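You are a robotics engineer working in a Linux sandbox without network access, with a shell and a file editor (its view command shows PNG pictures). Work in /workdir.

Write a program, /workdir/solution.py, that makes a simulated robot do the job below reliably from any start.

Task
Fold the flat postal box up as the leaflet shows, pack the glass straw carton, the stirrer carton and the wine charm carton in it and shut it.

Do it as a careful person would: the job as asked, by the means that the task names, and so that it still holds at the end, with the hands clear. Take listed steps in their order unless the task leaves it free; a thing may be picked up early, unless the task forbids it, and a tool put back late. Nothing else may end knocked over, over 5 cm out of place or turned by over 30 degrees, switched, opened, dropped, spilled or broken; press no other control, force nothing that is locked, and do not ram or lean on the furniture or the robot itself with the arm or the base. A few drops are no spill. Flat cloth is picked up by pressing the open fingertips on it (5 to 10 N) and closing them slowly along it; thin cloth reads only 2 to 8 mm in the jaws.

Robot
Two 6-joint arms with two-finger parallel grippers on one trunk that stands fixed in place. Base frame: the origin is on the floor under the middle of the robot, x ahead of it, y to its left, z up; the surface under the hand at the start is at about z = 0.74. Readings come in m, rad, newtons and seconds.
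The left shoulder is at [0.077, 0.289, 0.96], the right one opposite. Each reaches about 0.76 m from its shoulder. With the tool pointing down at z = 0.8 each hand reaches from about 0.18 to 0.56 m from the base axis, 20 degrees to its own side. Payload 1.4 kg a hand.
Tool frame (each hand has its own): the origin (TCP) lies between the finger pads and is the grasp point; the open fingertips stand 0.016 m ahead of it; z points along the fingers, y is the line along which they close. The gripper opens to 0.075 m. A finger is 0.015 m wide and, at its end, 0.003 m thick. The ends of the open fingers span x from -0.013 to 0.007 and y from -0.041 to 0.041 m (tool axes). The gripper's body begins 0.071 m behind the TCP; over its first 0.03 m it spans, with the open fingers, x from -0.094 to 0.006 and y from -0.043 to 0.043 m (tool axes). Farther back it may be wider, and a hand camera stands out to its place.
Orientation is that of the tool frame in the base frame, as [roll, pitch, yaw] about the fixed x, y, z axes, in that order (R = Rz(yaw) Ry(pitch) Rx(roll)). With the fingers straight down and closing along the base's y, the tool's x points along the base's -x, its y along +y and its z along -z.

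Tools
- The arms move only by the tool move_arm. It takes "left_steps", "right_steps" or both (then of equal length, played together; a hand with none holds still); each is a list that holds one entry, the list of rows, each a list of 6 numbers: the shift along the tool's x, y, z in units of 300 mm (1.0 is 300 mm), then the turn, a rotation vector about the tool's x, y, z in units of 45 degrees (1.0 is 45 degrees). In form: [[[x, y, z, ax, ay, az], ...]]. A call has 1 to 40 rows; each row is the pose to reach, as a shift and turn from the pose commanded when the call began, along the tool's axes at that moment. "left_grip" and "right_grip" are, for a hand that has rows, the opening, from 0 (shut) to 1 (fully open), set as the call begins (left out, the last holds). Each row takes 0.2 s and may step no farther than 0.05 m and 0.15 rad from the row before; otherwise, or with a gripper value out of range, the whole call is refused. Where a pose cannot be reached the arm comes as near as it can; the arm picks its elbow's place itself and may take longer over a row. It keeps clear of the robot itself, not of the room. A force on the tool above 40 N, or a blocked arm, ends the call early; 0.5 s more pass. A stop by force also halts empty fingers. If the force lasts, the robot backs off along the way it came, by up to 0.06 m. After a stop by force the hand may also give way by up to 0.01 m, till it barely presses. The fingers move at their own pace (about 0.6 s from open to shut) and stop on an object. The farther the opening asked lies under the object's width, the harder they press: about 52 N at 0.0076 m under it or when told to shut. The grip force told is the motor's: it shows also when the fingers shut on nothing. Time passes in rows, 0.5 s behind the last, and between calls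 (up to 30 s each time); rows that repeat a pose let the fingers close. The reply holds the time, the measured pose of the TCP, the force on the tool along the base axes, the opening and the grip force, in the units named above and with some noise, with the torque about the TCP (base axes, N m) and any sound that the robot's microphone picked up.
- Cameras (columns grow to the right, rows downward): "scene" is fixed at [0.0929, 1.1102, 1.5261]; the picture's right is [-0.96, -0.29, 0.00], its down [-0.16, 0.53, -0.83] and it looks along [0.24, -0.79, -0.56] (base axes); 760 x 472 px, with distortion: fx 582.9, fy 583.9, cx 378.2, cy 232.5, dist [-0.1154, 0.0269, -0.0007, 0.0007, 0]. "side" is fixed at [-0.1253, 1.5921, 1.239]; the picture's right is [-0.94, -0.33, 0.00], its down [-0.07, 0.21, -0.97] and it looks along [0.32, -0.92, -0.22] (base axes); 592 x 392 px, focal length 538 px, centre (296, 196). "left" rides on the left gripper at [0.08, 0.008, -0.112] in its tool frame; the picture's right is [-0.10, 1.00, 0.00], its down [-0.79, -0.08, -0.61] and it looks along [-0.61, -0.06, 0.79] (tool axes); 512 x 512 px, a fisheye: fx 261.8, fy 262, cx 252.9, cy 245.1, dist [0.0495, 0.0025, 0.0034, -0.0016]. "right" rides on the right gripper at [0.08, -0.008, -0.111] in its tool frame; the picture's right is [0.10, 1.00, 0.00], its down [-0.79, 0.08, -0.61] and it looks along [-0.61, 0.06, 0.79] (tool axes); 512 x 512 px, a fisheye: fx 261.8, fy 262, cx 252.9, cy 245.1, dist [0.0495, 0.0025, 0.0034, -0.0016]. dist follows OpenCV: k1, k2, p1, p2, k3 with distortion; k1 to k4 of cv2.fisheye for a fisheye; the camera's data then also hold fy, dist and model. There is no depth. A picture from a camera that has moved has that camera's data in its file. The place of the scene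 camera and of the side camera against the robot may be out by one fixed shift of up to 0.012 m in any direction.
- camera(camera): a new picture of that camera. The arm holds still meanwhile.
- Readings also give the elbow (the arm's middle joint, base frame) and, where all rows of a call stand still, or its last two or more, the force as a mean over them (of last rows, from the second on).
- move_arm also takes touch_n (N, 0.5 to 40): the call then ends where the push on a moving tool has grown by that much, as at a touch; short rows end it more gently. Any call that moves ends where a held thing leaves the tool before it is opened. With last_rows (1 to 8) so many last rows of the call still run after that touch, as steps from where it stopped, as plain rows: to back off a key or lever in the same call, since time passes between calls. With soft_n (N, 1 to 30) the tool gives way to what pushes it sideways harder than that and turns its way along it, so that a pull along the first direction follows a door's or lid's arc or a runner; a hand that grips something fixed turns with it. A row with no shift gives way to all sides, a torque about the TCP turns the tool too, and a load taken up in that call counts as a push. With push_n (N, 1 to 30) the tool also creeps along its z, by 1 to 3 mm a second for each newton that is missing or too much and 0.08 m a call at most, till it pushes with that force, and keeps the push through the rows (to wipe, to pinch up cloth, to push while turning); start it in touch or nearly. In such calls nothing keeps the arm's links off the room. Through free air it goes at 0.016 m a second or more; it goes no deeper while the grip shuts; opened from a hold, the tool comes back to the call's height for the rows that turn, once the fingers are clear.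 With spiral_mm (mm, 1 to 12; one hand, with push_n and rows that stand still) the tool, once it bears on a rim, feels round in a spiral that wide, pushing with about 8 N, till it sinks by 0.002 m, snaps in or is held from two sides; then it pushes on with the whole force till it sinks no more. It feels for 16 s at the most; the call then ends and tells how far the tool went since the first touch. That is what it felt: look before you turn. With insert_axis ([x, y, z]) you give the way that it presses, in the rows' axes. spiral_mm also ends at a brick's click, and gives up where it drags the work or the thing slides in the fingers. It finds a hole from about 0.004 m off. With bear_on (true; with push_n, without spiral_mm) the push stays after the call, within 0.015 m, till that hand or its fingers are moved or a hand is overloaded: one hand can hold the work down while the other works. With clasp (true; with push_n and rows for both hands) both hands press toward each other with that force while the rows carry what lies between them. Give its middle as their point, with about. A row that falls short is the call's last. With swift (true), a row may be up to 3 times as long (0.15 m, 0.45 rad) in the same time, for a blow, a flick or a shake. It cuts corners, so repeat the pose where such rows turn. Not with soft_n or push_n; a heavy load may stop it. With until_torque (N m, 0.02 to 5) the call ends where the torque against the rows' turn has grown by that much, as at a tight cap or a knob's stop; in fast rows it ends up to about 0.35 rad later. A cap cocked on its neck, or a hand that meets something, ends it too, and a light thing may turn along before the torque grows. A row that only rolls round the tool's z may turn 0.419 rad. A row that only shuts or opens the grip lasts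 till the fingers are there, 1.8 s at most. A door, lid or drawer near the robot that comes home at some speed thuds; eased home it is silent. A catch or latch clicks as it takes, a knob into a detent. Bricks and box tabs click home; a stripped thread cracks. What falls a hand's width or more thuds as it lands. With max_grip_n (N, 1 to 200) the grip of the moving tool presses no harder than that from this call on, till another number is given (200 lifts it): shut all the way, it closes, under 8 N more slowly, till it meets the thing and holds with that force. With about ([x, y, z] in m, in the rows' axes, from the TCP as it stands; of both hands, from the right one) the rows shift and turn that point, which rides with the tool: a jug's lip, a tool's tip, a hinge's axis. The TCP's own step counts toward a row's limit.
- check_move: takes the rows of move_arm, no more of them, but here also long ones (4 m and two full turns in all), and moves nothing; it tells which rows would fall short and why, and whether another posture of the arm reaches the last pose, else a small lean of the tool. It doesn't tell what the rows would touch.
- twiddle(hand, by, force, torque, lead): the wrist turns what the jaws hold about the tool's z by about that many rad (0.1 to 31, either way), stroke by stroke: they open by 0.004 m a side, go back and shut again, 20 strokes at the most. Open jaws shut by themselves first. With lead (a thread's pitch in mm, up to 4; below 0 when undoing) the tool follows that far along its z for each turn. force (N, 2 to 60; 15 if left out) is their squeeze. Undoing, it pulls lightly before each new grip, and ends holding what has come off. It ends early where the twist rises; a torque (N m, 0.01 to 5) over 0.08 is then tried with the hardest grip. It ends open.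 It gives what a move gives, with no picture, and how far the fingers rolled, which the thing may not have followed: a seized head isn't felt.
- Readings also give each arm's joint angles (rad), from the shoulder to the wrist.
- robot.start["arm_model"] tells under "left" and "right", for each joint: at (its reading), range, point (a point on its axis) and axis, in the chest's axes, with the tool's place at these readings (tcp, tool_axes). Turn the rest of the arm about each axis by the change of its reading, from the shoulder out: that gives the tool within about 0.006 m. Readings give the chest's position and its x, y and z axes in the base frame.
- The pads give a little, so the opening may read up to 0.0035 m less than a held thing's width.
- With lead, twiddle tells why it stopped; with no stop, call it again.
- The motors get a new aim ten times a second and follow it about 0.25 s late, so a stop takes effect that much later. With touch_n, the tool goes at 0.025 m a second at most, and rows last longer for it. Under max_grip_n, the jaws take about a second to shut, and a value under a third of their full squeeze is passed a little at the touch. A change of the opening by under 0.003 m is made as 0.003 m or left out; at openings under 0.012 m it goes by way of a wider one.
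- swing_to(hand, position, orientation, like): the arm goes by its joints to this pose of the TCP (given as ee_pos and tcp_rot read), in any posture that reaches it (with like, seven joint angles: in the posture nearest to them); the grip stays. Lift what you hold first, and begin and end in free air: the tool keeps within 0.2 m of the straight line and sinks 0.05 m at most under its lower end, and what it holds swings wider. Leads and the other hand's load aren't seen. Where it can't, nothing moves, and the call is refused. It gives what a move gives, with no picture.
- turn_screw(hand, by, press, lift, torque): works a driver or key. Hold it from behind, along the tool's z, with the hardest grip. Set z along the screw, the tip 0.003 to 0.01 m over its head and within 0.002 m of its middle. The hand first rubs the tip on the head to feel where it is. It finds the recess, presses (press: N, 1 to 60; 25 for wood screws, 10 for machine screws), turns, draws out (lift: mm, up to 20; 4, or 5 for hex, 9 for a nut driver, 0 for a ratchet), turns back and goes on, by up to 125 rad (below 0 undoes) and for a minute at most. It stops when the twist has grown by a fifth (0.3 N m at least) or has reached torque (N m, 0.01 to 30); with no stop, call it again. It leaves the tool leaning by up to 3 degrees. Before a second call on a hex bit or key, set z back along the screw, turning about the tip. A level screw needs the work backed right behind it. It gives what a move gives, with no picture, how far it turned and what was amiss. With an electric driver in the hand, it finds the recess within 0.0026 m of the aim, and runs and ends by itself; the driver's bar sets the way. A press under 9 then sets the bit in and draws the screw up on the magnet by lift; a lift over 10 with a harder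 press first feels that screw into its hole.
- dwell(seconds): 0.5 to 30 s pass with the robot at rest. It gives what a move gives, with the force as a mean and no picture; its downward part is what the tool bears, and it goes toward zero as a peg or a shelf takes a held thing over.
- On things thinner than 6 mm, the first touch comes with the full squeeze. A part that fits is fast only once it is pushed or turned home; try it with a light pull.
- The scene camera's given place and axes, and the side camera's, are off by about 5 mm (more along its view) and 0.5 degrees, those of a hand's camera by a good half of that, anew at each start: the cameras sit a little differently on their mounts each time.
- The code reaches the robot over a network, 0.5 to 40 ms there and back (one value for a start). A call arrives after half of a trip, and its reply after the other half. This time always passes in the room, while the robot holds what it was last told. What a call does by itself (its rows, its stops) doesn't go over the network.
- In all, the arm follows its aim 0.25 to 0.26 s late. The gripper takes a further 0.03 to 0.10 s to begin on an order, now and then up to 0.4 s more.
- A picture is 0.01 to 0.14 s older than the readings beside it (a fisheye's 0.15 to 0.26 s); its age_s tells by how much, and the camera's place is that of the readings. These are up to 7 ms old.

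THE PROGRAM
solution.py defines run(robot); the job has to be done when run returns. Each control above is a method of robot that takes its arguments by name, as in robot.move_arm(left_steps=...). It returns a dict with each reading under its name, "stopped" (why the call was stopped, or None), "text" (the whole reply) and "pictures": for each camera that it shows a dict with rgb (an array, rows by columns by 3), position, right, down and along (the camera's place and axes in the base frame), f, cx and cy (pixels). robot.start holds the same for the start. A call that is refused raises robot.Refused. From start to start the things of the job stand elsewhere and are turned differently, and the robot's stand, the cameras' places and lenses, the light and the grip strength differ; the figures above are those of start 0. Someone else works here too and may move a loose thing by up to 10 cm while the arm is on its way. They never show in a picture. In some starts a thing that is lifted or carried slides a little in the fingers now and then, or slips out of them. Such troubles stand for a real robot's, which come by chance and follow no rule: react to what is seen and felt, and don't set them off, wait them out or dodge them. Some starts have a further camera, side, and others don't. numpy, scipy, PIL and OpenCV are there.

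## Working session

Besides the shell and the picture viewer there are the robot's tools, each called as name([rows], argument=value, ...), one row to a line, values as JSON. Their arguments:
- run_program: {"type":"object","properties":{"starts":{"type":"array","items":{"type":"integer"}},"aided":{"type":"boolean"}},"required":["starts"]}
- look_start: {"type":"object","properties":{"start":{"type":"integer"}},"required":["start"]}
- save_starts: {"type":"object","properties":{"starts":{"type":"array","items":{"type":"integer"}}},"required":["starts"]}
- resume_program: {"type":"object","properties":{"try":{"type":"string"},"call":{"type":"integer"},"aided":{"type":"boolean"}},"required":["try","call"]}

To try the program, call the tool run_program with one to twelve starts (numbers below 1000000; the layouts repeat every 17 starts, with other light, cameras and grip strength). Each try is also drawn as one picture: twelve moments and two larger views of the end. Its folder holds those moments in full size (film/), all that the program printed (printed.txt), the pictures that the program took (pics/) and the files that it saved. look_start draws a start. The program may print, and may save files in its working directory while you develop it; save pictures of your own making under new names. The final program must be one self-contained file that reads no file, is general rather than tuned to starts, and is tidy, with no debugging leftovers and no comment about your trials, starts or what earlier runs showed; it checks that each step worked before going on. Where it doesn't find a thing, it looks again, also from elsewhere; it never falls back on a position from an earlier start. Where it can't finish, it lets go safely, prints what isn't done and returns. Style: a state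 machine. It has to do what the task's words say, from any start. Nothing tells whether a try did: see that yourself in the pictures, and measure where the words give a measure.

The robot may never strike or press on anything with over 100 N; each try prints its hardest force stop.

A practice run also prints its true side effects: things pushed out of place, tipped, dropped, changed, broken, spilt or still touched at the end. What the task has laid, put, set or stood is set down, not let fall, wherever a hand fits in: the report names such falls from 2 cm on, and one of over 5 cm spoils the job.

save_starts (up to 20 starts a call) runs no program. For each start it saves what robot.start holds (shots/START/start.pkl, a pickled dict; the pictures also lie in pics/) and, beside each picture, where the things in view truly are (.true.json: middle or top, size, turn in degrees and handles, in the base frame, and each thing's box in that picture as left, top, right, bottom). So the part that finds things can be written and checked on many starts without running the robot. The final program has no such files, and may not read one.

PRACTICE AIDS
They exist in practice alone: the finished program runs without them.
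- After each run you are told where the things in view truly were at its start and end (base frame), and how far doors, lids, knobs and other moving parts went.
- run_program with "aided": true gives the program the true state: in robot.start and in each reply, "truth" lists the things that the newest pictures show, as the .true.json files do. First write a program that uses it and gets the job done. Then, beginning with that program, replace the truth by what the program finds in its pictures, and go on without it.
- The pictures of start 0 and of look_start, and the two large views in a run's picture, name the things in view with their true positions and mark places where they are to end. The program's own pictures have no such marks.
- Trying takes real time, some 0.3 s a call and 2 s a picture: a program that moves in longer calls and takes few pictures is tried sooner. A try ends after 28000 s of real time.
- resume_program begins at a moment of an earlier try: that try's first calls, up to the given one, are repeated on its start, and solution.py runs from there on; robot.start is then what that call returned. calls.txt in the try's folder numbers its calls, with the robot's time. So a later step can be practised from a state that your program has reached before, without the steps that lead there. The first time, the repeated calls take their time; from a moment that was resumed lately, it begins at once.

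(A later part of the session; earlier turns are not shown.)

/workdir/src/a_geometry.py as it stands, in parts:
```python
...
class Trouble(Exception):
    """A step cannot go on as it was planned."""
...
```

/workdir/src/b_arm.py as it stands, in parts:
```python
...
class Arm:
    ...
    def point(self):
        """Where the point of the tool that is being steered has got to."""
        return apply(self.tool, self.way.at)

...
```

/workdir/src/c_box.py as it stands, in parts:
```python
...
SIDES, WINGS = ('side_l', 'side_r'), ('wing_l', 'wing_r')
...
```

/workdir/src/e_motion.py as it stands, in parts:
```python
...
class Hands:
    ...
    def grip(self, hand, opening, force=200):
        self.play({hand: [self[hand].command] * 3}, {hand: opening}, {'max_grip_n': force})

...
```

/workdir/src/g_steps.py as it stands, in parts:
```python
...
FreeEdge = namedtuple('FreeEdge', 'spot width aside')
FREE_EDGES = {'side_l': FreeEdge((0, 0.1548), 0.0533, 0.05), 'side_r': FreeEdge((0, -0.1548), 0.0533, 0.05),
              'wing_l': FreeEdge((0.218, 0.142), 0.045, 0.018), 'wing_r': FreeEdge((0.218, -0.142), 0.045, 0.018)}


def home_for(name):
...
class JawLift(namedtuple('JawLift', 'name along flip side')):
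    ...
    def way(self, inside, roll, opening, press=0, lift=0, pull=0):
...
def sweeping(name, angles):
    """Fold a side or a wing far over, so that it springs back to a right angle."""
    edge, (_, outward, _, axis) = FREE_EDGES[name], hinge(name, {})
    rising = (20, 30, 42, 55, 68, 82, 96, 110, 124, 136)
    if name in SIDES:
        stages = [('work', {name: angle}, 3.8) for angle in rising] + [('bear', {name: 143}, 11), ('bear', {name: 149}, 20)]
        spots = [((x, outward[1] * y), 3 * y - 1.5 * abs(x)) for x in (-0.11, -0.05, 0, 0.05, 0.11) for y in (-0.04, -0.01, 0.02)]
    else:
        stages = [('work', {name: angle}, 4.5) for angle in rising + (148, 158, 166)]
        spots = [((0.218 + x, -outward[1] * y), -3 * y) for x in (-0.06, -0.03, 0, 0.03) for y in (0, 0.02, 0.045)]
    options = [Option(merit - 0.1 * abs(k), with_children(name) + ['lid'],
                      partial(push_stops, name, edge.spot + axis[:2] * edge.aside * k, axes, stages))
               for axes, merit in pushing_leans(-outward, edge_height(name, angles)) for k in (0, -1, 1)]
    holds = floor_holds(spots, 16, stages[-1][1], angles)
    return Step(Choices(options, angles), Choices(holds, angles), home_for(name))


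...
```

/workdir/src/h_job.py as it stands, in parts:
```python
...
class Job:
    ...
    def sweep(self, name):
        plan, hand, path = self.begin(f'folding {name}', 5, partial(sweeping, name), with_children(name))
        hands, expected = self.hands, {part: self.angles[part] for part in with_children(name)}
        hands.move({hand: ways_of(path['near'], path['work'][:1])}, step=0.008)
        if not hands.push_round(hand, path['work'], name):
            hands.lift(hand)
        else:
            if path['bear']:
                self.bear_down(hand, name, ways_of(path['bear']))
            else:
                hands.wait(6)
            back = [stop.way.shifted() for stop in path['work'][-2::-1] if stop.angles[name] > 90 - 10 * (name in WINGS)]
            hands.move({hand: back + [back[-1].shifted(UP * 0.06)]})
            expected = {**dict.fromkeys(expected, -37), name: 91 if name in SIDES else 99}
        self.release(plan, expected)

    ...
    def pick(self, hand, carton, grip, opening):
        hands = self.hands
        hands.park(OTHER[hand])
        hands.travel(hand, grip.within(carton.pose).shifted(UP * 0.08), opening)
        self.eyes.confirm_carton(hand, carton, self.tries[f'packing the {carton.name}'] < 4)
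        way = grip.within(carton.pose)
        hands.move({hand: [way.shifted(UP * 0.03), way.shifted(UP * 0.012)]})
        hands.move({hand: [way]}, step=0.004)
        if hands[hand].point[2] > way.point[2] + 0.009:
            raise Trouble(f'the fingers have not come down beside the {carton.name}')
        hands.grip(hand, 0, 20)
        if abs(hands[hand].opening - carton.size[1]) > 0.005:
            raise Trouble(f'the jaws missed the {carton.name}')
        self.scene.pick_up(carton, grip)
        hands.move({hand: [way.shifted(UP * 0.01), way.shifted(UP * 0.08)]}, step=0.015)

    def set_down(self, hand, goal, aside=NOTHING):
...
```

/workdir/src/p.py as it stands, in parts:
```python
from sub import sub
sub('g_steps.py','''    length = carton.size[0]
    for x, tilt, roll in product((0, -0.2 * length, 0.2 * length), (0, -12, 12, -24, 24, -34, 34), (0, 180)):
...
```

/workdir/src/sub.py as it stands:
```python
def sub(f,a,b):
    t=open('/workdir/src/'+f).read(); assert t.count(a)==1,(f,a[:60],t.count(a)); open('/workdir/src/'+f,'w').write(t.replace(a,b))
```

```bash
cd /workdir/src; cat d2_edges.py d3_tracker.py
```

```text
# ======================================================================== the box's edges in a picture

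CUT, FOLD, SLOT = range(3)
Pieces = namedtuple('Pieces', 'panel parent sort middle half')


def _pieces():
    """Short straight pieces of the blank's cut edges, creases and slots; each runs clockwise round its panel."""
    def on_crease(name, ends):
        return np.abs((ends - PANELS[name].crease) @ cross(UP, PANELS[name].axis)).max() < 0.0002

    lines = [('floor', SLOT, np.array([[-0.0699, 0.057 * side - 0.013, 0], [-0.0699, 0.057 * side + 0.013, 0]]))
             for side in (1, -1)]
    for name, panel in PANELS.items():
        corners = np.c_[panel.outline, np.zeros(len(panel.outline))]
        if cv2.contourArea(np.float32(panel.outline), True) > 0:
            corners = corners[::-1]
        for ends in np.stack([corners, np.roll(corners, -1, 0)], 1):
            if not any(on_crease(child, ends) for child in HINGES if PANELS[child].parent == name):
                lines.append((name, FOLD if panel.parent and on_crease(name, ends) else CUT, ends))
    rows = []
    for name, sort, (a, b) in lines:
        count = int(norm(b - a) / 0.015 + 0.6)
        rows += [(NUMBER[name], NUMBER[PANELS[name].parent or name], sort,
                  a + (b - a) * (k + 0.5) / count + UP * CARD / 2, (b - a) / count / 2) for k in range(count)]
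    return Pieces(*map(np.array, zip(*rows)))


def _blank():
    """For each millimetre of the flat blank, the number of its panel."""
    numbers = np.full((700, 700), -1, np.int16)
    for number, panel in enumerate(PANELS.values()):
        cv2.fillPoly(numbers, [np.int32((panel.outline[:, ::-1] * 1000 + 350) * 8)], number, shift=3)
    return numbers


PIECES, BLANK = _pieces(), _blank()


def cast(eye, rays, poses):
    """How far rays (states, n, 3) go till they meet a panel (states, panels, 4, 4), and which one that is."""
    axes = poses[..., :3, :3]
    eyes, rays = (eye - poses[..., None, :3, 3]) @ axes, rays[:, None] @ axes
    reach = (CARD / 2 - eyes[..., 2]) / (rays[..., 2] + 1e-12)
    cells = np.clip((eyes[..., :2] + rays[..., :2] * reach[..., None]) * 1000 + 350.5, 0, len(BLANK) - 1).astype(int)
    reach[(BLANK[cells[..., 0], cells[..., 1]] != np.arange(len(PANELS))[:, None]) | (reach < 0)] = np.inf
    return reach.min(1), reach.argmin(1)


DAYLIGHT = np.array([0.77, 0.19, 1])
RIM_BAND, SLIT, CREASE, CONTRAST, PLAIN = range(5)

# For each look of an edge, how much the cues speak for it (as log odds). The columns: the change of shade as it is
# expected, and either way; the changes of redness and of depth of colour; darkness; ripple; and a constant.
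EVIDENCE = np.array([[0.0, 0.0, 1.13, 0.0, 0.8, 1.09, -1.84],
                     [0.0, 0.0, 0.0, 0.0, 1.6, 0.0, -1.01],
                     [0.0, 0.0, 0.0, 0.0, 1.2, 0.0, -0.87],
                     [1.67, 0.0, 0.0, 0.29, 0.0, 0.0, -2.09],
                     [0.0, 1.63, 0.79, 0.0, 0.0, -0.64, -1.45]])


def shade_of(normals):
    return np.log(0.37 + 0.63 * np.maximum(normals @ DAYLIGHT, 0))


def tolerant(odds, sigma=0):
    """Log odds that allow for a piece being hidden by something unforeseen, or lying some pixels aside."""
    ratios = np.exp(np.minimum(odds, 3.5))
    return np.log(0.15 + 0.85 * (ndimage.gaussian_filter1d(ratios, sigma) if sigma else ratios))


class Edges:
    """The pieces that a view would show of the box in some states (states, panels, 4, 4), and how they would look."""

    def __init__(self, view, poses, chosen=slice(None)):
        panel, parent, sort, middle, half = (column[chosen] for column in PIECES)
        own = poses[:, panel]
        middle, half = apply(own, middle[:, None])[..., 0, :], (own[..., :3, :3] @ half[..., None])[..., 0]
        normal, other = own[..., :3, 2], poses[:, parent][..., :3, 2]
        outward, back, distance = unit(cross(normal, half)), unit(view.eye - middle), norm(view.eye - middle)
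        across = unit(cross(back, half))
        across *= np.sign(dot(across, outward))[..., None]

        def beside(offset):
            """The normal of the face that is seen there, its distance from the piece's panel, and if it is wood."""
            rays = unit(middle + across * offset - view.eye)
            reach, met = cast(view.eye, rays, poses)
            normals, wood = np.take_along_axis(poses[..., :3, 2], met[..., None], 1), reach > 9
            normals = np.where(wood[..., None], UP, normals * -np.sign(dot(normals, rays))[..., None])
            return normals, np.abs(dot(view.eye + rays * np.minimum(reach, 9)[..., None] - middle, normal)), wood

        (near, near_gap, near_wood), (far, far_gap, far_wood) = beside(-0.0028), beside(0.0028)
        flush = (dot(near, far) > 0.985) & (np.maximum(near_gap, far_gap) < 0.002)
        contrast, wood = shade_of(far) - shade_of(near), far_wood * 1 - near_wood
        band = (sort == CUT) & (dot(outward, back) > 0.1) & ~flush
        face_on = band & (dot(outward, back) > 0.5)
        look = np.select([face_on, np.abs(contrast) > 0.3, (sort == FOLD) & (wood == 0), flush, band],
                         [RIM_BAND, CONTRAST, CREASE, SLIT, RIM_BAND], PLAIN)
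        width = np.select([look == CREASE, band, sort == SLOT], [0.005, CARD * dot(outward, back), 0.004], 0.0015)

        # The line that shows lies on one of the card's faces; a cut face is dark, and joins the darker side.
        hollow = np.where(np.minimum(dot(normal, back), dot(other, back)) > 0, 1, -1)
        corner = (normal + other) * (hollow / np.maximum(1 + dot(normal, other), 0.8))[..., None]
        face = np.sign(dot(normal, back)) * np.where(band, -np.sign(contrast) * (look == CONTRAST), 1)
        point = middle + np.where((sort == FOLD)[:, None], corner, normal * face[..., None]) * CARD / 2

        seen = (cast(view.eye, unit(point - view.eye), poses)[0] > norm(point - view.eye) - 0.002)
        seen &= flush | (sort != SLOT)
        self.view, (self.state, number) = view, np.nonzero(seen)
        self.piece, self.point, self.look = np.arange(len(PIECES.panel))[chosen][number], point[seen], look[seen]
        self.contrast, self.wood = np.clip(contrast[seen] / 0.4, -1, 1), wood[seen]
        self.pixel = view.project(self.point)
        self.along = view.project(self.point + half[seen]) - self.pixel
        sideways = view.project(self.point + across[seen] * 0.001) - self.pixel
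        self.normal = unit(self.along[:, ::-1] * [1, -1] + 1e-9)
        self.normal *= np.sign(dot(self.normal, sideways))[:, None]
        self.weight = np.minimum(norm(self.along) / 4.5, 1) * (view.slopes_at(self.pixel)[:, -1] > 0.99)
        self.sigma = (width * view.focus[0] / distance)[seen] * 0.45

    def cues(self, offsets):
        """The cues (pieces, offsets, cues) with the pieces shifted sideways by some pixels, and where they hold."""
        pixels = self.pixel[:, None] + self.normal[:, None] * offsets[:, None]
        values = self.view.slopes_at(pixels + np.multiply.outer([-0.8, -0.4, 0, 0.4, 0.8], self.along[:, None]))
        x, y = np.float32(self.normal.T[..., None])
        ripple = np.abs(values[..., 0] * y - values[..., 1] * x).mean(0)
        values = values.mean(0)
        shade, red, depth = (values[..., k] * x + values[..., k + 1] * y for k in (0, 2, 4))
        shares = [np.interp(self.sigma, SCALES, row)[:, None] for row in np.eye(3)]
        dark = sum(share * (values[..., k] * x * x + 2 * values[..., k + 1] * x * y + values[..., k + 2] * y * y)
                   for k, share in zip((6, 9, 12), shares))
        contrast, wood = self.contrast[:, None], self.wood[:, None] * (1 - np.abs(self.contrast[:, None]))
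        dark /= np.where(self.look == CREASE, 0.008, 0.03)[:, None]
        cues = [np.arcsinh(shade / 0.03) * contrast, np.arcsinh(np.abs(shade) / 0.015), np.arcsinh(red / 0.006) * wood,
                np.arcsinh(depth / 0.025) * -contrast, np.arcsinh(dark), np.arcsinh(ripple / 0.015), 1 + 0 * shade]
        return np.stack(cues, -1), values[..., 15] > 0.99

    def odds(self, offsets):
        """The log odds (pieces, offsets) that a piece lies so many pixels aside; 0 where the picture does not tell."""
        cues, valid = self.cues(offsets)
        return (cues @ EVIDENCE[self.look][..., None])[..., 0] * valid

    def score(self):
        """The log odds that each piece lies where it is expected, give or take a pixel."""
        return tolerant(self.odds(np.array([-1, 0, 1])).max(1) - 0.3) * self.weight

    def levers(self):
        """How many pixels each piece moves sideways for a twist (shift, turn about the base's origin)."""
        slopes = dot(self.view.project(self.point + np.eye(3)[:, None] * 1e-4) - self.pixel, self.normal).T / 1e-4
        return np.hstack([slopes, cross(self.point, slopes)])


# ======================================================================== tracking the box
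# One state holds the box's place, its angles, the faults of both arms, and a picture's own error of pose.

PLACE, ANGLES, WOBBLE = slice(0, 3), slice(3, 17), slice(53, 59)
FAULTS = {'left': slice(17, 35), 'right': slice(35, 53)}
ANGLE = {name: 3 + number for number, name in enumerate(HINGES)}
CARRIES = np.array([[name in with_children(parent) for parent in ['floor'] * 3 + HINGES] for name in PANELS])
RANGES = {'top': (-4, 190, 2), 'back': (-2, 96, 1), 'lid': (-12, 100, 1), 'flap': (-4, 112, 2),
          **dict.fromkeys(EARS, (-60, 135, 2))}
HAND_WOBBLE, FIXED_WOBBLE = np.repeat([0.0005, 0.002], 3), np.repeat([0.009, 0.009], 3)
DRIFT = np.r_[[0.4] * 3, [1] * 3, [0.4] * 3, np.zeros(9)] * 1e-3
ROUGHLY = (0.022, 0.022, 6)
FAIR_QUALITY = 0.3

Match = namedtuple('Match', 'view pose belief support amount')


class Belief(namedtuple('Belief', 'state covariance')):
    def loosened(self, index, spread):
        extra = np.zeros(len(self.state))
        extra[index] = np.square(spread)
        return Belief(self.state, self.covariance + np.diag(extra))

    def reset(self, index, value, spread):
        state, covariance = self.state.copy(), self.covariance.copy()
        state[index], covariance[index], covariance[:, index] = value, 0, 0
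        return Belief(state, covariance).loosened(index, spread)


def angles_in(state):
    return dict(zip(HINGES, state[ANGLES]))


def poses_in(state):
    return on_table(state[PLACE]) @ panel_poses(angles_in(state))


def camera_pose(view, state):
    correction = view.arm.camera_correction(state[FAULTS[view.name]]) if view.arm else np.eye(4)
    return correction @ view.given @ nudge(state[WOBBLE])


def bent(name, angle):
    """The angles for a hinge. The narrow top of the front wall cannot be seen apart from the inner wall."""
    top = min(0.7 * angle, 82)
    return {'top': top, 'inner': angle - top} if name == 'top' else {name: angle}


def peaks(offsets, odds, window):
    """For each piece, the offset and height of its best peak within about that window."""
    rows = np.arange(len(odds))
    best = (odds - 0.5 * (offsets / window) ** 2)[:, 1:-1].argmax(1) + 1
    for _ in range(3):
        best = np.clip(best + np.argmax([odds[rows, best + k] - 1e-6 * k * k for k in (-1, 0, 1)], 0) - 1,
                       1, len(offsets) - 2)
    before, top, after = (odds[rows, best + k] for k in (-1, 0, 1))
    return offsets[best] + np.clip((before - after) / np.minimum(before - 2 * top + after, -1e-6) / 2, -1, 1), top


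def support(*matches):
    return sum(match.support for match in matches)


def quality(*matches):
    """The mean log odds of the pieces that were in view, drawn toward 0 where these are few."""
    return support(*matches) / (sum(match.amount for match in matches) + 20)


class Tracker:
    """Fits the model of the box to the edges in pictures, and learns the arms' faults as it does so.

    `doubts` holds the expected angles of the hinges that have to be seen anew, `before` their last known ones,
    `fixed` the hinges that cannot turn any more, and `views` what has been seen since the box was last handled.
    """

    def __init__(self, arms):
        self.arms, self.lost = arms, False
        self.doubts, self.before, self.fixed, self.views = {}, {}, set(), []
        spread = np.r_[np.ones(3), np.full(14, 0.15), FAULT_SPREAD, FAULT_SPREAD, np.ones(6)]
        self.belief = Belief(np.r_[np.zeros(17), USUAL_FAULTS, USUAL_FAULTS, np.zeros(6)], np.diag(spread ** 2))
        self.usual_quality = defaultdict(lambda: 2 * FAIR_QUALITY)
        self.random = np.random.default_rng(0)

    # ---- what the hands have done

    def put(self, place):
        self.belief, self.views = self.belief.reset(PLACE, place, [0.006, 0.006, 2]), []

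    def assume(self, angles, spread=3):
        for name, angle in angles.items():
            self.belief = self.belief.reset(ANGLE[name], angle, spread)

    def fix(self, angles):
        self.assume(angles, 0.4)
        self.fixed.update(angles)

    def expect(self, angles):
        """The box has been handled, and these hinges should have come to rest at about these angles."""
        known = angles_in(self.belief.state)
        raised = [ANGLE[name] for name in HINGES if abs(known[name]) > 3 and name not in self.fixed]
        self.belief, self.views = self.belief.loosened(PLACE, [0.004, 0.004, 1]).loosened(raised, 1.5), []
        self.before = {**known, **{name: self.before[name] for name in self.doubts}}
        for name, angle in angles.items():
            if name not in self.fixed:
                self.doubts[name] = angle
                self.assume(bent(name, angle))

    # ---- one view

    def twists(self, view, state):
        """For each part of the state, how it moves the panels that it carries, or the world before the camera."""
        twists = np.zeros((len(state), 6))
        twists[0, :3], twists[1, :3] = X, Y
        for index, (panel, matrix) in enumerate(zip(PANELS.values(), poses_in(state)), 2):
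            point, axis = (panel.crease, panel.axis) if panel.parent else (NOTHING, UP)
            turn = np.radians(matrix[:3, :3] @ axis)
            twists[index] = np.r_[cross(apply(matrix, point), turn), turn]
        back = inverse(camera_pose(view, state))
        for index in np.r_[FAULTS.get(view.name, WOBBLE), WOBBLE]:
            change = camera_pose(view, state + np.eye(len(state))[index] * 1e-6) @ back
            twists[index] = -1e6 * change[[0, 1, 2, 2, 0, 1], [3, 3, 3, 1, 2, 0]]
        return twists

    def edges(self, view, state, twists):
        """The edges of all panels whose angle is not in doubt, and how they move with the state."""
        unsure = CARRIES[:, [ANGLE[name] for name in self.doubts]].any(1)
        edges = Edges(view.moved_to(camera_pose(view, state)), poses_in(state)[None], ~unsure[PIECES.panel])
        slopes = edges.levers() @ twists.T
        slopes[:, :ANGLES.stop] *= CARRIES[PIECES.panel[edges.piece]]
        return edges, slopes

    def climb(self, edges, slopes, reach):
        """Among steps of about 1 along each column of `slopes`, the one that brings the pieces on the most edges."""
        odds, rows = edges.odds(np.arange(-reach, reach + 1)), np.arange(len(slopes))
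        mean, root = np.zeros(slopes.shape[1]), np.eye(slopes.shape[1])
        for _ in range(5):
            steps = mean + self.random.standard_normal((500, len(mean))) @ root.T
            blurred = tolerant(odds, max(0.25 * np.median(norm(slopes @ root)), 0.8))
            columns = np.clip(np.rint(steps @ slopes.T).astype(int) + reach, 0, 2 * reach)
            best = steps[np.argsort(0.5 * dot(steps, steps) - 0.5 * blurred[rows, columns] @ edges.weight)[:40]]
            mean, root = best[:12].mean(0), np.linalg.cholesky(0.8 * np.cov(best.T) + 0.08 * root @ root.T)
        return mean

    def match(self, view, belief):
        """The belief that comes of fitting a view, beside what was believed before."""
        state, covariance = belief.reset(WOBBLE, 0, HAND_WOBBLE if view.arm else FIXED_WOBBLE)
        root, twists, step = np.linalg.cholesky(covariance), self.twists(view, state), np.zeros(len(state))
        for share in (1, 0.35, 0.12):
            edges, slopes = self.edges(view, state + root @ step, twists)
            slopes = (slopes @ root * share) * (edges.weight > 0)[:, None]
            spread = np.percentile(np.r_[norm(slopes), 0], 90)
            if spread < 1.5:
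                break
            main = np.linalg.eigh(slopes.T @ slopes)[1][:, -8:]
            step += main @ self.climb(edges, slopes @ main, int(min(3 * spread, 55)) + 2) * share
        offsets = np.arange(-6., 7)
        for window in (2.5, 1.5, 1.2):
            edges, slopes = self.edges(view, state + root @ step, twists)
            slopes, (found, heights) = slopes @ root, peaks(offsets, edges.odds(offsets), window)
            wanted = found + slopes @ step
            for _ in range(4):
                weights = edges.weight * np.clip(heights / 2, 0, 1) / (1 + ((wanted - slopes @ step) / window) ** 2) ** 2
                information = np.eye(len(root)) + slopes.T @ (slopes * weights[:, None])
                step = np.linalg.solve(information, slopes.T @ (weights * wanted))
        belief = Belief(state + root @ step, root @ np.linalg.solve(information, root.T))
        edges, _ = self.edges(view, belief.state, twists)
        return Match(view, edges.view.pose, belief, edges.score().sum(), edges.weight.sum())

    def accept(self, match):
        self.belief, match.view.pose = match.belief, match.pose
        self.views = self.views[-6:] + [match.view]
        self.usual_quality[match.view.name] += 0.2 * (quality(match) - self.usual_quality[match.view.name])
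        for hand, arm in self.arms.items():
            arm.faults = self.belief.state[FAULTS[hand]]

    def follow(self, view):
        """Take in a hand's view; returns whether it shows the box about where it was thought to be."""
        belief = self.belief.loosened(FAULTS[view.name], DRIFT)
        match, shifted = self.match(view, belief), self.match(view, belief.loosened(PLACE, ROUGHLY))
        if shifted.support > 1.15 * match.support + 10:
            match, self.views = shifted, []
        if quality(match) < max(FAIR_QUALITY, 0.45 * self.usual_quality[view.name]):
            return False
        self.accept(match)
        return True

    # ---- several views

    def places_of_card(self, views, count):
        """The places at which the box would cover the most of what has the colour of card."""
        cells = np.argwhere(BLANK[::30, ::30] >= 0) * 30
        flat = np.c_[cells / 1000 - 0.35, np.zeros(len(cells))]
        card = apply(panel_poses(angles_in(self.belief.state))[BLANK[tuple(cells.T)]], flat[:, None])[:, 0]
        wood = np.mgrid[-0.3:0.4:0.025, -0.25:0.25:0.025, :1].reshape(3, -1).T
        wood = wood[np.abs(cdist(wood[:, :2], card[:, :2]).min(1) - 0.04) < 0.012]
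        weights = np.r_[np.full(len(card), 1 / len(card)), np.full(len(wood), -1 / len(wood))]
        places = np.mgrid[0.24:0.66:0.02, -0.2:0.5:0.02, -180:180:10].reshape(3, -1).T
        ratings = np.zeros(len(places))
        for view, some in product(views, np.array_split(np.arange(len(places)), 40)):
            pixels = view.project(apply(on_table(places[some]), np.vstack([card, wood])))
            ratings[some] += sample(view.cardness, pixels) @ weights
        for _ in range(count):
            place = places[ratings.argmax()]
            ratings[effort(place, places) < 0.042] = -np.inf
            yield place

    def chain(self, views, belief):
        """Matches of all the views, each of which builds on the better ones."""
        if not views:
            return []
        match = max((self.match(view, belief) for view in views), key=quality)
        others = [view for view in views if view is not match.view]
        return [match] + self.chain(others, match.belief if quality(match) > FAIR_QUALITY else belief)

    def adopt(self, matches):
        """Accept those of a chain that are good, if they are good enough to tell that this is the box."""
        if quality(matches[0]) < 2 * FAIR_QUALITY and quality(*matches) < FAIR_QUALITY:
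            return False
        self.views, self.lost = [], False
        for match in matches:
            if quality(match) > FAIR_QUALITY:
                self.accept(match)
            else:
                match.view.pose = camera_pose(match.view, self.belief.reset(WOBBLE, 0, 0).state)
        return True

    def best_chain(self, views, beliefs):
        """The one of the beliefs that the views bear out best, and its chain."""
        return max(((belief, self.chain(views, belief)) for belief in beliefs), key=lambda pair: support(*pair[1]))

    def search(self, views):
        """Look for the box all over the table, then try the poses that look alike; returns whether it was found."""
        beliefs = [self.belief.reset(PLACE, self.belief.state[PLACE], [0.005, 0.005, 1])]
        beliefs += [self.belief.reset(PLACE, place, ROUGHLY) for place in self.places_of_card(views, 14)]
        if self.doubts:
            hinges, angles = [ANGLE[name] for name in self.doubts], [self.before[name] for name in self.doubts]
            unturned = self.belief.reset(hinges, angles, 3)
            beliefs += [unturned.reset(PLACE, belief.state[PLACE], ROUGHLY) for belief in beliefs[:6]]
        belief, matches = self.best_chain(views, beliefs)
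        found = on_table(matches[0].belief.state[PLACE])
        alike = [belief.reset(PLACE, place_of(found @ pose(X * shift, about(UP, turn))), ROUGHLY)
                 for shift, turn in product((0, -0.055, 0.055), range(0, 360, 90))]
        return self.adopt(self.best_chain(views, [belief] + alike)[1])

    def calibrate(self, views):
        """Work out the arms' faults anew, from views all round the box; returns whether they fit."""
        belief = self.belief
        for index in FAULTS.values():
            belief = belief.reset(index, USUAL_FAULTS, FAULT_SPREAD)
        beliefs = [belief.reset(PLACE, belief.state[PLACE] + [0, 0, turn], ROUGHLY) for turn in (0, 180)]
        return self.adopt(self.best_chain(views, beliefs)[1])

    def scan(self, name):
        """The likeliest angle of a hinge that is in doubt, and the chance that it lies within a few degrees."""
        carried, state = CARRIES[:, ANGLE[name]], self.belief.state
        loose = CARRIES[:, [ANGLE[other] for other in self.doubts if other != name and carried[NUMBER[other]]]].any(1)
        loose = loose[np.where(PIECES.sort == FOLD, PIECES.parent, PIECES.panel)]
        tried = np.arange(*RANGES.get(name, (-4, 135, 2)))
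        poses = on_table(state[PLACE]) @ [panel_poses({**angles_in(state), **bent(name, angle)}) for angle in tried]
        odds = np.log(0.01 + np.exp(-0.5 * ((tried - self.doubts[name]) / 5) ** 2))
        moving = carried[PIECES.panel] & ~((PIECES.panel == NUMBER[name]) & (PIECES.sort == FOLD))
        for view in self.views:
            edges = Edges(view, poses, moving)
            scores = 0.6 * edges.score()
            own, others = (np.bincount(edges.state, scores * (loose[edges.piece] == kind), len(tried))
                           for kind in (False, True))
            odds += np.logaddexp(own + np.logaddexp(others, 0), -3)
        chances = np.exp(odds - odds.max())
        near = np.abs(tried - tried[odds.argmax()]) < 5
        return np.average(tried[near], weights=chances[near]), chances[near].sum() / chances.sum()

    def resolve(self, least_chance):
        """Settle the doubts of which the views make sure enough, from the floor outward."""
        for name in HINGES:
            if name in self.doubts and PANELS[name].parent not in self.doubts:
                angle, chance = self.scan(name)
                if chance >= least_chance:
                    self.assume(bent(name, angle), 2)
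                    del self.doubts[name]
```

```bash
cd /workdir/src; cat d_room.py f_planner.py; cat x.py
```

```text
# ======================================================================== what stands round the box

CELL, CORNER = 0.01, np.array([-0.1, -0.8, TABLE])
CELLS = CORNER + (np.moveaxis(np.indices((110, 170, 32)), 0, -1) + 0.5) * CELL
COLUMNS, LEVELS = CELLS[:, :, 0], CELLS[0, 0, :, 2] - TABLE
BODY = (CELLS[..., 0] < 0.18) & (np.abs(CELLS[..., 1]) < 0.53) & (np.abs(CELLS[..., 2] - 0.862) < 0.055)
BODY |= np.minimum(*(norm(CELLS - shoulder) for shoulder in SHOULDER.values())) < 0.065
TALLEST = np.where(COLUMNS[..., 0] > 0.58, 0.25, 0.05)      # only the leaflet, at the back, stands upright


class Room:
    """How far each place over the table is from the robot's body and from the things on the table."""

    def __init__(self, heights, edge):
        """`heights` tells how high each column is filled; the table's near edge is x = edge[0] * y + edge[1]."""
        self.heights, self.edge = heights, edge
        self.distances = (ndimage.distance_transform_edt((LEVELS > heights[..., None]) & ~BODY) - 0.5) * CELL

    @classmethod
    def carved(cls, views):
        """The room that is left when all is cut away through which some view shows the table or the flat blank."""
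        levels, heights = np.r_[0, LEVELS[2::2]], np.full(COLUMNS.shape[:2], np.inf)
        points = np.float32(COLUMNS[:, :, None] * [1, 1, 0] + np.multiply.outer(TABLE + levels, UP))
        for view in views:
            free = view.shows(view.table, view.project(points))
            heights = np.minimum(heights, np.where(free, levels, np.inf).min(-1))
        bare, (x, y, _) = heights == 0, np.moveaxis(COLUMNS, -1, 0)
        rows = np.flatnonzero(bare.any(0) & (np.abs(y[0] - 0.1) < 0.5))
        if len(rows) < 20:
            raise Trouble('too little of the table is to be seen')
        edge = siegelslopes(x[bare.argmax(0)[rows], 0] - CELL, y[0, rows])[:2]
        heights = np.minimum(heights, TALLEST) * (x > np.polyval(edge, y))
        return cls(ndimage.grey_opening(heights, 4), edge)

    def with_tray(self, middle):
        """The pictures do not show how low the tray is, but the cartons that lie on it do."""
        on_tray = norm(COLUMNS[..., :2] - middle[:2]) < 0.17
        return Room(np.where(on_tray, np.minimum(self.heights, 0.027), self.heights), self.edge)

    def with_cartons(self, cartons):
        heights = self.heights
        for carton in cartons:
            under = (np.abs(apply(inverse(carton.pose), COLUMNS)) < carton.size / 2 + 0.005)[..., :2].all(-1)
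            heights = np.maximum(heights, under * (carton.size[2] + 0.007))
        return Room(heights, self.edge)

    def gaps(self, points):
        index = np.clip(((points - CORNER) / CELL).astype(int), 0, np.array(self.distances.shape) - 1)
        overhead = np.maximum(points[..., 2] - TABLE - LEVELS[-1], 0)
        return self.distances[index[..., 0], index[..., 1], index[..., 2]] + overhead

    def behind_edge(self, points):
        return points[..., 0] - np.polyval(self.edge, points[..., 1])


BARE_ROOM = Room(np.zeros(COLUMNS.shape[:2]), (0, 0))
# ======================================================================== the planner
# A step offers each hand many options, as stops in the box's frame. The planner picks those that
# the arms reach and that leave the most room, and finds a better place for the box if there are none.

Stop = namedtuple('Stop', 'phase way opening angles')
Option = namedtuple('Option', 'merit touch stops detail', defaults=[None])
Fits = namedtuple('Fits', 'numbers merits rooms shares balls')
Plan = namedtuple('Plan', 'score worker holder')
LEAST_ROOM, AMPLE_ROOM = 0.003, 0.02
MOST_GIVE = 0.105       # an arm whose command lies much farther ahead than this counts as blocked
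EDGE_MARGIN = 0.03      # pressing on card nearer to the table's edge than this could tip the box off
THINGS = 'things'


def rating(merits, rooms):
    return np.where(rooms > LEAST_ROOM, merits + np.minimum(rooms / AMPLE_ROOM, 1), -np.inf)


class Stance:
    """An option that a hand has taken up; `share` is the part of the forces that the arm is strong enough for."""

    def __init__(self, hand, option, share):
        self.hand, self.option, self.share = hand, option, share

    def path(self, scene):
        """The stops by their phase, for the box as it is now."""
        path = defaultdict(list)
        for stop in self.option.stops(scene.angles):
            way = stop.way.adjusted(NOTHING, stop.way.force * (self.share - 1)).within(scene.box)
            path[stop.phase].append(stop._replace(way=way))
        return path


def ways_of(*phases):
    return [stop.way for stops in phases for stop in stops]


class Choices:
    """The options of one hand in which its gripper clears the box, as arrays over option and stop.

    They are of no use where the arm is too weak for `least_share` of their forces.
    """

    def __init__(self, options, angles, least_share=0):
        paths = [list(option.stops(angles)) for option in options]

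        def table(value):
            return np.array([[value(stop) for stop in path] for path in paths])

        tools, openings = table(lambda stop: stop.way.tool), table(lambda stop: stop.opening)
        poses, wrenches = table(lambda stop: panel_poses(stop.angles)), table(lambda stop: stop.way.wrench)
        balls = gripper_balls(tools, openings)
        gaps = np.array([panel_gaps(*pair).min(0) for pair in zip(np.float32(balls), np.float32(poses))])
        gaps -= GRIPPER[:, 3]
        touched = np.array([[name in option.touch for name in PANELS] for option in options])
        gaps[..., :FINGERS] += np.where(touched, 1, 0.004)[..., None]
        rooms = np.minimum(gaps.min((1, 2)), (balls[..., 2] - GRIPPER[:, 3])[..., FINGERS:].min((1, 2)))
        kept = np.flatnonzero(rooms > LEAST_ROOM)
        self.options = [options[number] for number in kept]
        self.merits, self.rooms = np.array([option.merit for option in self.options]), rooms[kept]
        self.tools, self.openings, self.poses, self.wrenches = tools[kept], openings[kept], poses[kept], wrenches[kept]
        self.together = np.array([stop.phase not in ('above', 'alone') for stop in paths[0]])
        self.among_things, self.least_share = THINGS in options[0].touch, least_share

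    def hopes(self, hand, boxes):
        """For poses of the box, a rating that no option passes there."""
        stops = np.unique(np.linspace(0, self.together.sum() - 1, 4).astype(int))
        tools = self.tools[:, self.together][:, stops]
        margins = np.array([solve_arm(hand, box @ tools)[1].min(1) for box in boxes])
        return rating(self.merits, np.minimum(self.rooms, 0.1 * margins)).max(1, initial=-np.inf)

    def fits(self, hand, box, room, most):
        """The best options with the box at that pose, the very best first."""
        joints, margins = solve_arm(hand, box @ self.tools)
        numbers = np.flatnonzero(0.1 * margins.min(1) > LEAST_ROOM)
        joints, wrenches = joints[numbers], self.wrenches[numbers] @ np.kron(np.eye(2), box[:3, :3].T)
        jacobians = jacobian(hand, joints)
        gives = (jacobians @ wrenches[..., None])[..., 0] / STIFFNESS
        shares = MOST_GIVE / norm(gives[..., None, :] @ jacobians[..., :3]).max((1, 2), initial=MOST_GIVE)
        merits = np.where(shares > self.least_share, self.merits[numbers] + 2 * (shares - 1), -np.inf)
        loaded = joints + gives * shares[:, None, None]
        rooms = np.minimum(self.rooms[numbers], 0.1 * np.minimum(margins[numbers], limit_margin(loaded)).min(1))
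        best = np.argsort(-rating(merits, rooms))[:most]
        numbers, joints, loaded, pressing = numbers[best], joints[best], loaded[best], wrenches[best, :, 2:3] < -1

        balls = arm_balls(hand, joints, self.openings[numbers])
        links = slice(len(GRIPPER), len(GRIPPER) + 3)
        around = room.gaps(balls) - RADII
        around[..., :FINGERS] += 1 if self.among_things else 0.004
        tips = balls[..., :4, :]
        footing = np.where(pressing & (tips[..., 2] < TABLE + 0.012), room.behind_edge(tips) - EDGE_MARGIN, 1)
        to_panels = panel_gaps(balls[..., links, :], box @ self.poses[numbers]).min(2) - RADII[links]
        over_table = (balls[..., 2] - RADII - TABLE)[..., FINGERS:]
        hardest = norm(self.wrenches[..., :3]).sum(0).argmax()
        pushing = arm_balls(hand, loaded[:, [hardest]], self.openings[numbers][:, [hardest]])
        to_body = BARE_ROOM.gaps(pushing) - RADII + LEAST_ROOM
        rooms = np.min([rooms[best]] + [gaps.min((1, 2)) for gaps in (around, footing, to_panels, over_table, to_body)], 0)

        balls = np.concatenate([balls[:, self.together], pushing], 1)
        ratings = rating(merits[best], rooms)
        order = np.argsort(-ratings)[:np.isfinite(ratings).sum()]
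        return Fits(numbers[order], merits[best][order], rooms[order], shares[best][order], balls[order])

    def best(self, box, room):
        """The best rating that either hand gets with the box at that pose."""
        fits = [self.fits(hand, box, room, 20) for hand in SIDE]
        return max(rating(fit.merits, fit.rooms).max(initial=-np.inf) for fit in fits)

    def stance(self, hand, fits, index):
        return Stance(hand, self.options[fits.numbers[index]], fits.shares[index])


class Step:
    """The choices of the working hand and of the one that holds the box, and the place that suits them best."""

    def __init__(self, work, hold=None, home=None, hands=tuple(SIDE), in_line=0):
        self.work, self.hold, self.home, self.hands, self.in_line = work, hold, home, hands, in_line

    def hopes(self, boxes):
        return np.max([self.work.hopes(hand, boxes) + (self.hold.hopes(OTHER[hand], boxes) if self.hold else 1)
                       for hand in self.hands], 0)

    def plan(self, box, room, least=-np.inf):
        """The best plan that scores more than `least`, or None."""
        best = None
        for hand in self.hands:
            workers = self.work.fits(hand, box, room, 40)
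            if len(workers.numbers):
                plans = self.pairs(hand, workers, box, room, least) if self.hold else self.alone(hand, workers)
                for plan in plans:
                    if plan.score > least:
                        best, least = plan, plan.score
        return best

    def alone(self, hand, workers):
        yield Plan(rating(workers.merits, workers.rooms)[0] + 1, self.work.stance(hand, workers, 0), None)

    def pairs(self, hand, workers, box, room, least):
        """Ever better plans in which the other hand holds the box, clear of the working one."""
        holders = self.hold.fits(OTHER[hand], box, room, 300)
        hopes, sideways = rating(holders.merits, holders.rooms), self.hold.tools[holders.numbers, 1, 1, 3]
        for index, score in enumerate(rating(workers.merits, workers.rooms)):
            offsets = self.in_line * np.abs(sideways - self.work.tools[workers.numbers[index], -1, 1, 3])
            for first in range(0, len(hopes), 20):
                if score + hopes[first] <= least:
                    break
                part = slice(first, first + 20)
                spare = apart(holders.balls[part], workers.balls[index]).min(1) - 0.02
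                scores = score + rating(holders.merits[part], np.minimum(holders.rooms[part], spare)) - offsets[part]
                if scores.max() > least:
                    least = scores.max()
                    yield Plan(least, self.work.stance(hand, workers, index),
                               self.hold.stance(OTHER[hand], holders, first + scores.argmax()))


def places_between(start, goals, count=25):
    change = goals - start
    change[..., 2] = wrap(change[..., 2])
    return start + change[..., None, :] * np.linspace(0, 1, count)[:, None]


class Ground:
    """The places to which the box can be slid, with or without turning it."""

    def __init__(self, scene, turning):
        self.room, self.outline, self.here = scene.room, outline_points(scene.angles), place_of(scene.box)
        self.turning, self.margin = turning, min(0.02, self.clearance(self.here) - 0.003)

    def clearance(self, places):
        boxes = on_table(places)
        floor = apply(boxes, np.c_[PANELS['floor'].outline, np.zeros(4)])
        return np.minimum(self.room.gaps(apply(boxes, self.outline)).min(-1), self.room.behind_edge(floor).min(-1))

    def stations(self, home):
        """Free places round `home`, the nearest first."""
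        turns = np.arange(-180, 180, 12) if self.turning else [self.here[2] - home[2]]
        places = np.array(list(product(np.arange(-8, 9) * 0.025, np.arange(-14, 9) * 0.025, turns))) + home
        places = places[self.clearance(places) > 0.02]
        return places[np.argsort(effort(home, places))]

    def path_to(self, goal):
        """Places on a free way to the goal, straight or round one corner; None if there is no such way."""
        corners = np.vstack([(self.here + places_between(self.here, goal)[-1]) / 2, self.stations(goal)])
        corners = corners[np.argsort(effort(self.here, corners) + effort(goal, corners), kind='stable')]
        for some in np.array_split(corners[:3000], 30):
            paths = np.hstack([places_between(self.here, some, 15), places_between(goal, some, 15)[:, -2::-1]])
            free = self.clearance(paths).min(1) > self.margin
            if free.any():
                return paths[free.argmax()]
        return None


def better_place(step, ground, least):
    """The way to a place where the step scores more than `least`, after a charge for being far from its home."""
    places, best = ground.stations(step.home), None
    for some in np.array_split(places[:1500], 10):
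        if not len(some):
            break
        charges = 4 * effort(step.home, some)
        hopes = step.hopes(on_table(some)) - charges
        for index in np.argsort(hopes)[::-1][:8]:
            plan = hopes[index] > least and step.plan(on_table(some[index]), ground.room, least + charges[index])
            path = ground.path_to(some[index]) if plan else None
            if path is not None:
                best, least = path, plan.score - charges[index] + 0.05
        if best is not None and least > 1 - charges.max():
            break
    return best


def best_slide(choices, places, scene):
    """The grip in which one hand takes the box farthest along the places, and the places that it gets to."""
    slides = []
    for hand in SIDE:
        fits = choices.fits(hand, scene.box, scene.room, 20)
        for index, number in enumerate(fits.numbers):
            joints, margins = solve_arm(hand, on_table(places)[:, None] @ choices.tools[number])
            gaps = (scene.room.gaps(arm_balls(hand, joints, choices.openings[number])) - RADII).min(-1)
            rooms = np.minimum.accumulate(np.minimum(0.1 * margins, gaps).min(1))
            count = np.count_nonzero(rooms > 2 * LEAST_ROOM)
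            if count > 2:
                score = 6 * count / len(places) + rating(fits.merits[index], min(fits.rooms[index], rooms[count - 1]))
                slides.append((score, choices.stance(hand, fits, index), places[:count]))
    return max(slides, key=lambda slide: slide[0])[1:] if slides else None


FAKED=set()
def fake(job,make):
    name=job.stage.__name__
    if name in('fold_sides','fold_ears','fold_wings','fold_flap','shut') and name not in FAKED:
        FAKED.add(name); r=np.random.default_rng(int(job.hands.time*1000)); a=r.uniform(0,6.28); d=r.uniform(0.04,0.09)
        off=np.array([d*np.cos(a),d*np.sin(a),r.uniform(-20,20)]); job.tracker.belief.state[PLACE]+=off; log(f'[{SPY.calls}] FAKE',off); PLAN[0]=1
PLAN=[0]
spy_on(Job,'prepare',before=fake)
```

```bash
cd /workdir/src; python3 - <<'E'
from sub import sub
sub('g_steps.py','''        stages = [('work', {name: angle}, 3.8) for angle in rising] + [('bear', {name: 143}, 11), ('bear', {name: 149}, 20)]
        spots = [((x, outward[1] * y), 3 * y - 1.5 * abs(x)) for x in (-0.11, -0.05, 0, 0.05, 0.11) for y in (-0.04, -0.01, 0.02)]
    else:
        stages = [('work', {name: angle}, 4.5) for angle in rising + (148, 158, 166)]
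''','''        stages = [('work', {name: angle}, 3.8) for angle in rising]
        stages += [('bear', {name: 143}, 11), ('bear', {name: 149}, 20)]
        spots = [((x, outward[1] * y), 3 * y - 1.5 * abs(x))
                 for x in (-0.11, -0.05, 0, 0.05, 0.11) for y in (-0.04, -0.01, 0.02)]
    else:
        stages = [('work', {name: angle}, 4.5) for angle in rising + WING_FOLDS[name]]
''')
sub('g_steps.py','''FreeEdge((0.218, -0.142), 0.045, 0.018)}
''','''FreeEdge((0.218, -0.142), 0.045, 0.018)}
WING_FOLDS = {'wing_l': (146, 154, 160), 'wing_r': (148, 158, 166)}
''')
sub('h_job.py','''        if hands[hand].point[2] > way.point[2] + 0.009:
            raise Trouble(f'the fingers have not come down beside the {carton.name}')
        hands.grip(hand, 0, 20)
        if abs(hands[hand].opening - carton.size[1]) > 0.005:
            raise Trouble(f'the jaws missed the {carton.name}')
''','''        if hands[hand].point[2] > way.point[2] + 0.009:
            carton.pose = None
            raise Trouble(f'the fingers have not come down beside the {carton.name}')
        hands.grip(hand, 0, 20)
        if abs(hands[hand].opening - carton.size[1]) > 0.005:
            carton.pose = None
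            raise Trouble(f'the jaws missed the {carton.name}')
''')
sub('h_job.py',"expected = {**dict.fromkeys(expected, -37), name: 91 if name in SIDES else 99}","expected = {**dict.fromkeys(expected, -37), name: 91 if name in SIDES else 96}")
E
./mk.sh; awk 'length>120 {print FILENAME": "FNR": "$0}' a_geometry.py b_arm.py c_box.py d1_camera.py d2_edges.py d3_tracker.py d_room.py d4_scene.py e_motion.py f_planner.py g_steps.py e2_eyes.py h_job.py
```

```text
d1_camera.py: 155:             return ndimage.uniform_filter(plane * mask, sigma) / (ndimage.uniform_filter(np.float32(mask), sigma) + 1e-4)
d3_tracker.py: 164:                 weights = edges.weight * np.clip(heights / 2, 0, 1) / (1 + ((wanted - slopes @ step) / window) ** 2) ** 2
d4_scene.py: 89:                 yield sighting._replace(merit=sighting.merit - 0.15 * (size[2] > height) - norm(view.eye - guess[:3, 3]) / 5)
d4_scene.py: 156:         return CARD + max([other.size[2] for other in self.others(carton) if other.gaps(outline).min() < 0.008], default=0)
d4_scene.py: 167:         sightings = [carton.fitted(view, patch, carton.size, guess, HELD_SPREAD, self.panels) for patch in carton.patches(view)]
e_motion.py: 120:             gaps = np.minimum(panel_gaps(balls, panels).min(1), np.minimum(scene.room.gaps(balls), balls[..., 2] - TABLE))
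f_planner.py: 97:         rooms = np.min([rooms[best]] + [gaps.min((1, 2)) for gaps in (around, footing, to_panels, over_table, to_body)], 0)
g_steps.py: 305:     for reach, slant, flip, lag, fold in product((0.044, 0.05), (0, -15, 15, -28, 28, -40, 40), (1, -1), (0, 18), folds):
g_steps.py: 311:     spots = [((x, y), -abs(x) - abs(y)) for x in (-0.165, -0.105, -0.05, 0, 0.05, 0.105, 0.17) for y in (-0.065, 0, 0.065)
g_steps.py: 350:     turning = [held(angles['back'] + (top - angles['back']) * share, max(angles['lid'] * (1 - share), min(50 * share, 7)),
g_steps.py: 351:                     first_slant + (last_slant - first_slant) * share, min(20 * share, 3)) for share in np.linspace(0, 1, 8)]
g_steps.py: 360:     options = [Option((top - 86) / 30 - abs(first - last) / 100, WINGS, partial(raise_stops, wing, flip, first, last, top))
g_steps.py: 398:                 options.append(Option(merit + 20 * (opening - carton.size[1]), (THINGS, 'floor'), stops, (way, opening)))
g_steps.py: 427:     options = [Option(merit - abs(y) * 2, ('lid', 'flap'), partial(push_stops, 'lid', np.array([0.262, y]), axes, SHUTTING))
g_steps.py: 432:         way = Way([-0.0738, y, 0.0555], axes, -UP * 14, np.array([lowest_corner(axes), -np.sign(axes[0, 1]) * 0.0055, TIP[2]]))
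e2_eyes.py: 28:                 self.hands.travel(hand, Way(PARK[hand].point + Y * aside * side, about(UP, turn * side) @ PARK[hand].axes))
e2_eyes.py: 34:         ways = [Way(target - axes[:, 2] * distance, axes) for target, axes, distance in product(targets, leans, (0.1, 0.17))]
h_job.py: 131:             self.tracker.expect({name: self.angles[name] + self.angles['inner'] * (name == 'top') for name in self.handled})
h_job.py: 187:             if (panel_gaps(gripper_balls(arm.tool, arm.opening), scene.panels).min() < 0.03 or arm.point[2] < TABLE + 0.05):
h_job.py: 341:             back = [stop.way.shifted() for stop in path['work'][-2::-1] if stop.angles[name] > 90 - 10 * (name in WINGS)]
h_job.py: 442:                 best = scores.max(), hand, [(choices.options[n].detail, score) for n, score in zip(fits.numbers, scores)]
h_job.py: 491:             stops = [stop for stop in lowering_stops(scene.carried.grip.within(goal), aside, 0, {}) if stop.phase == phase]
```

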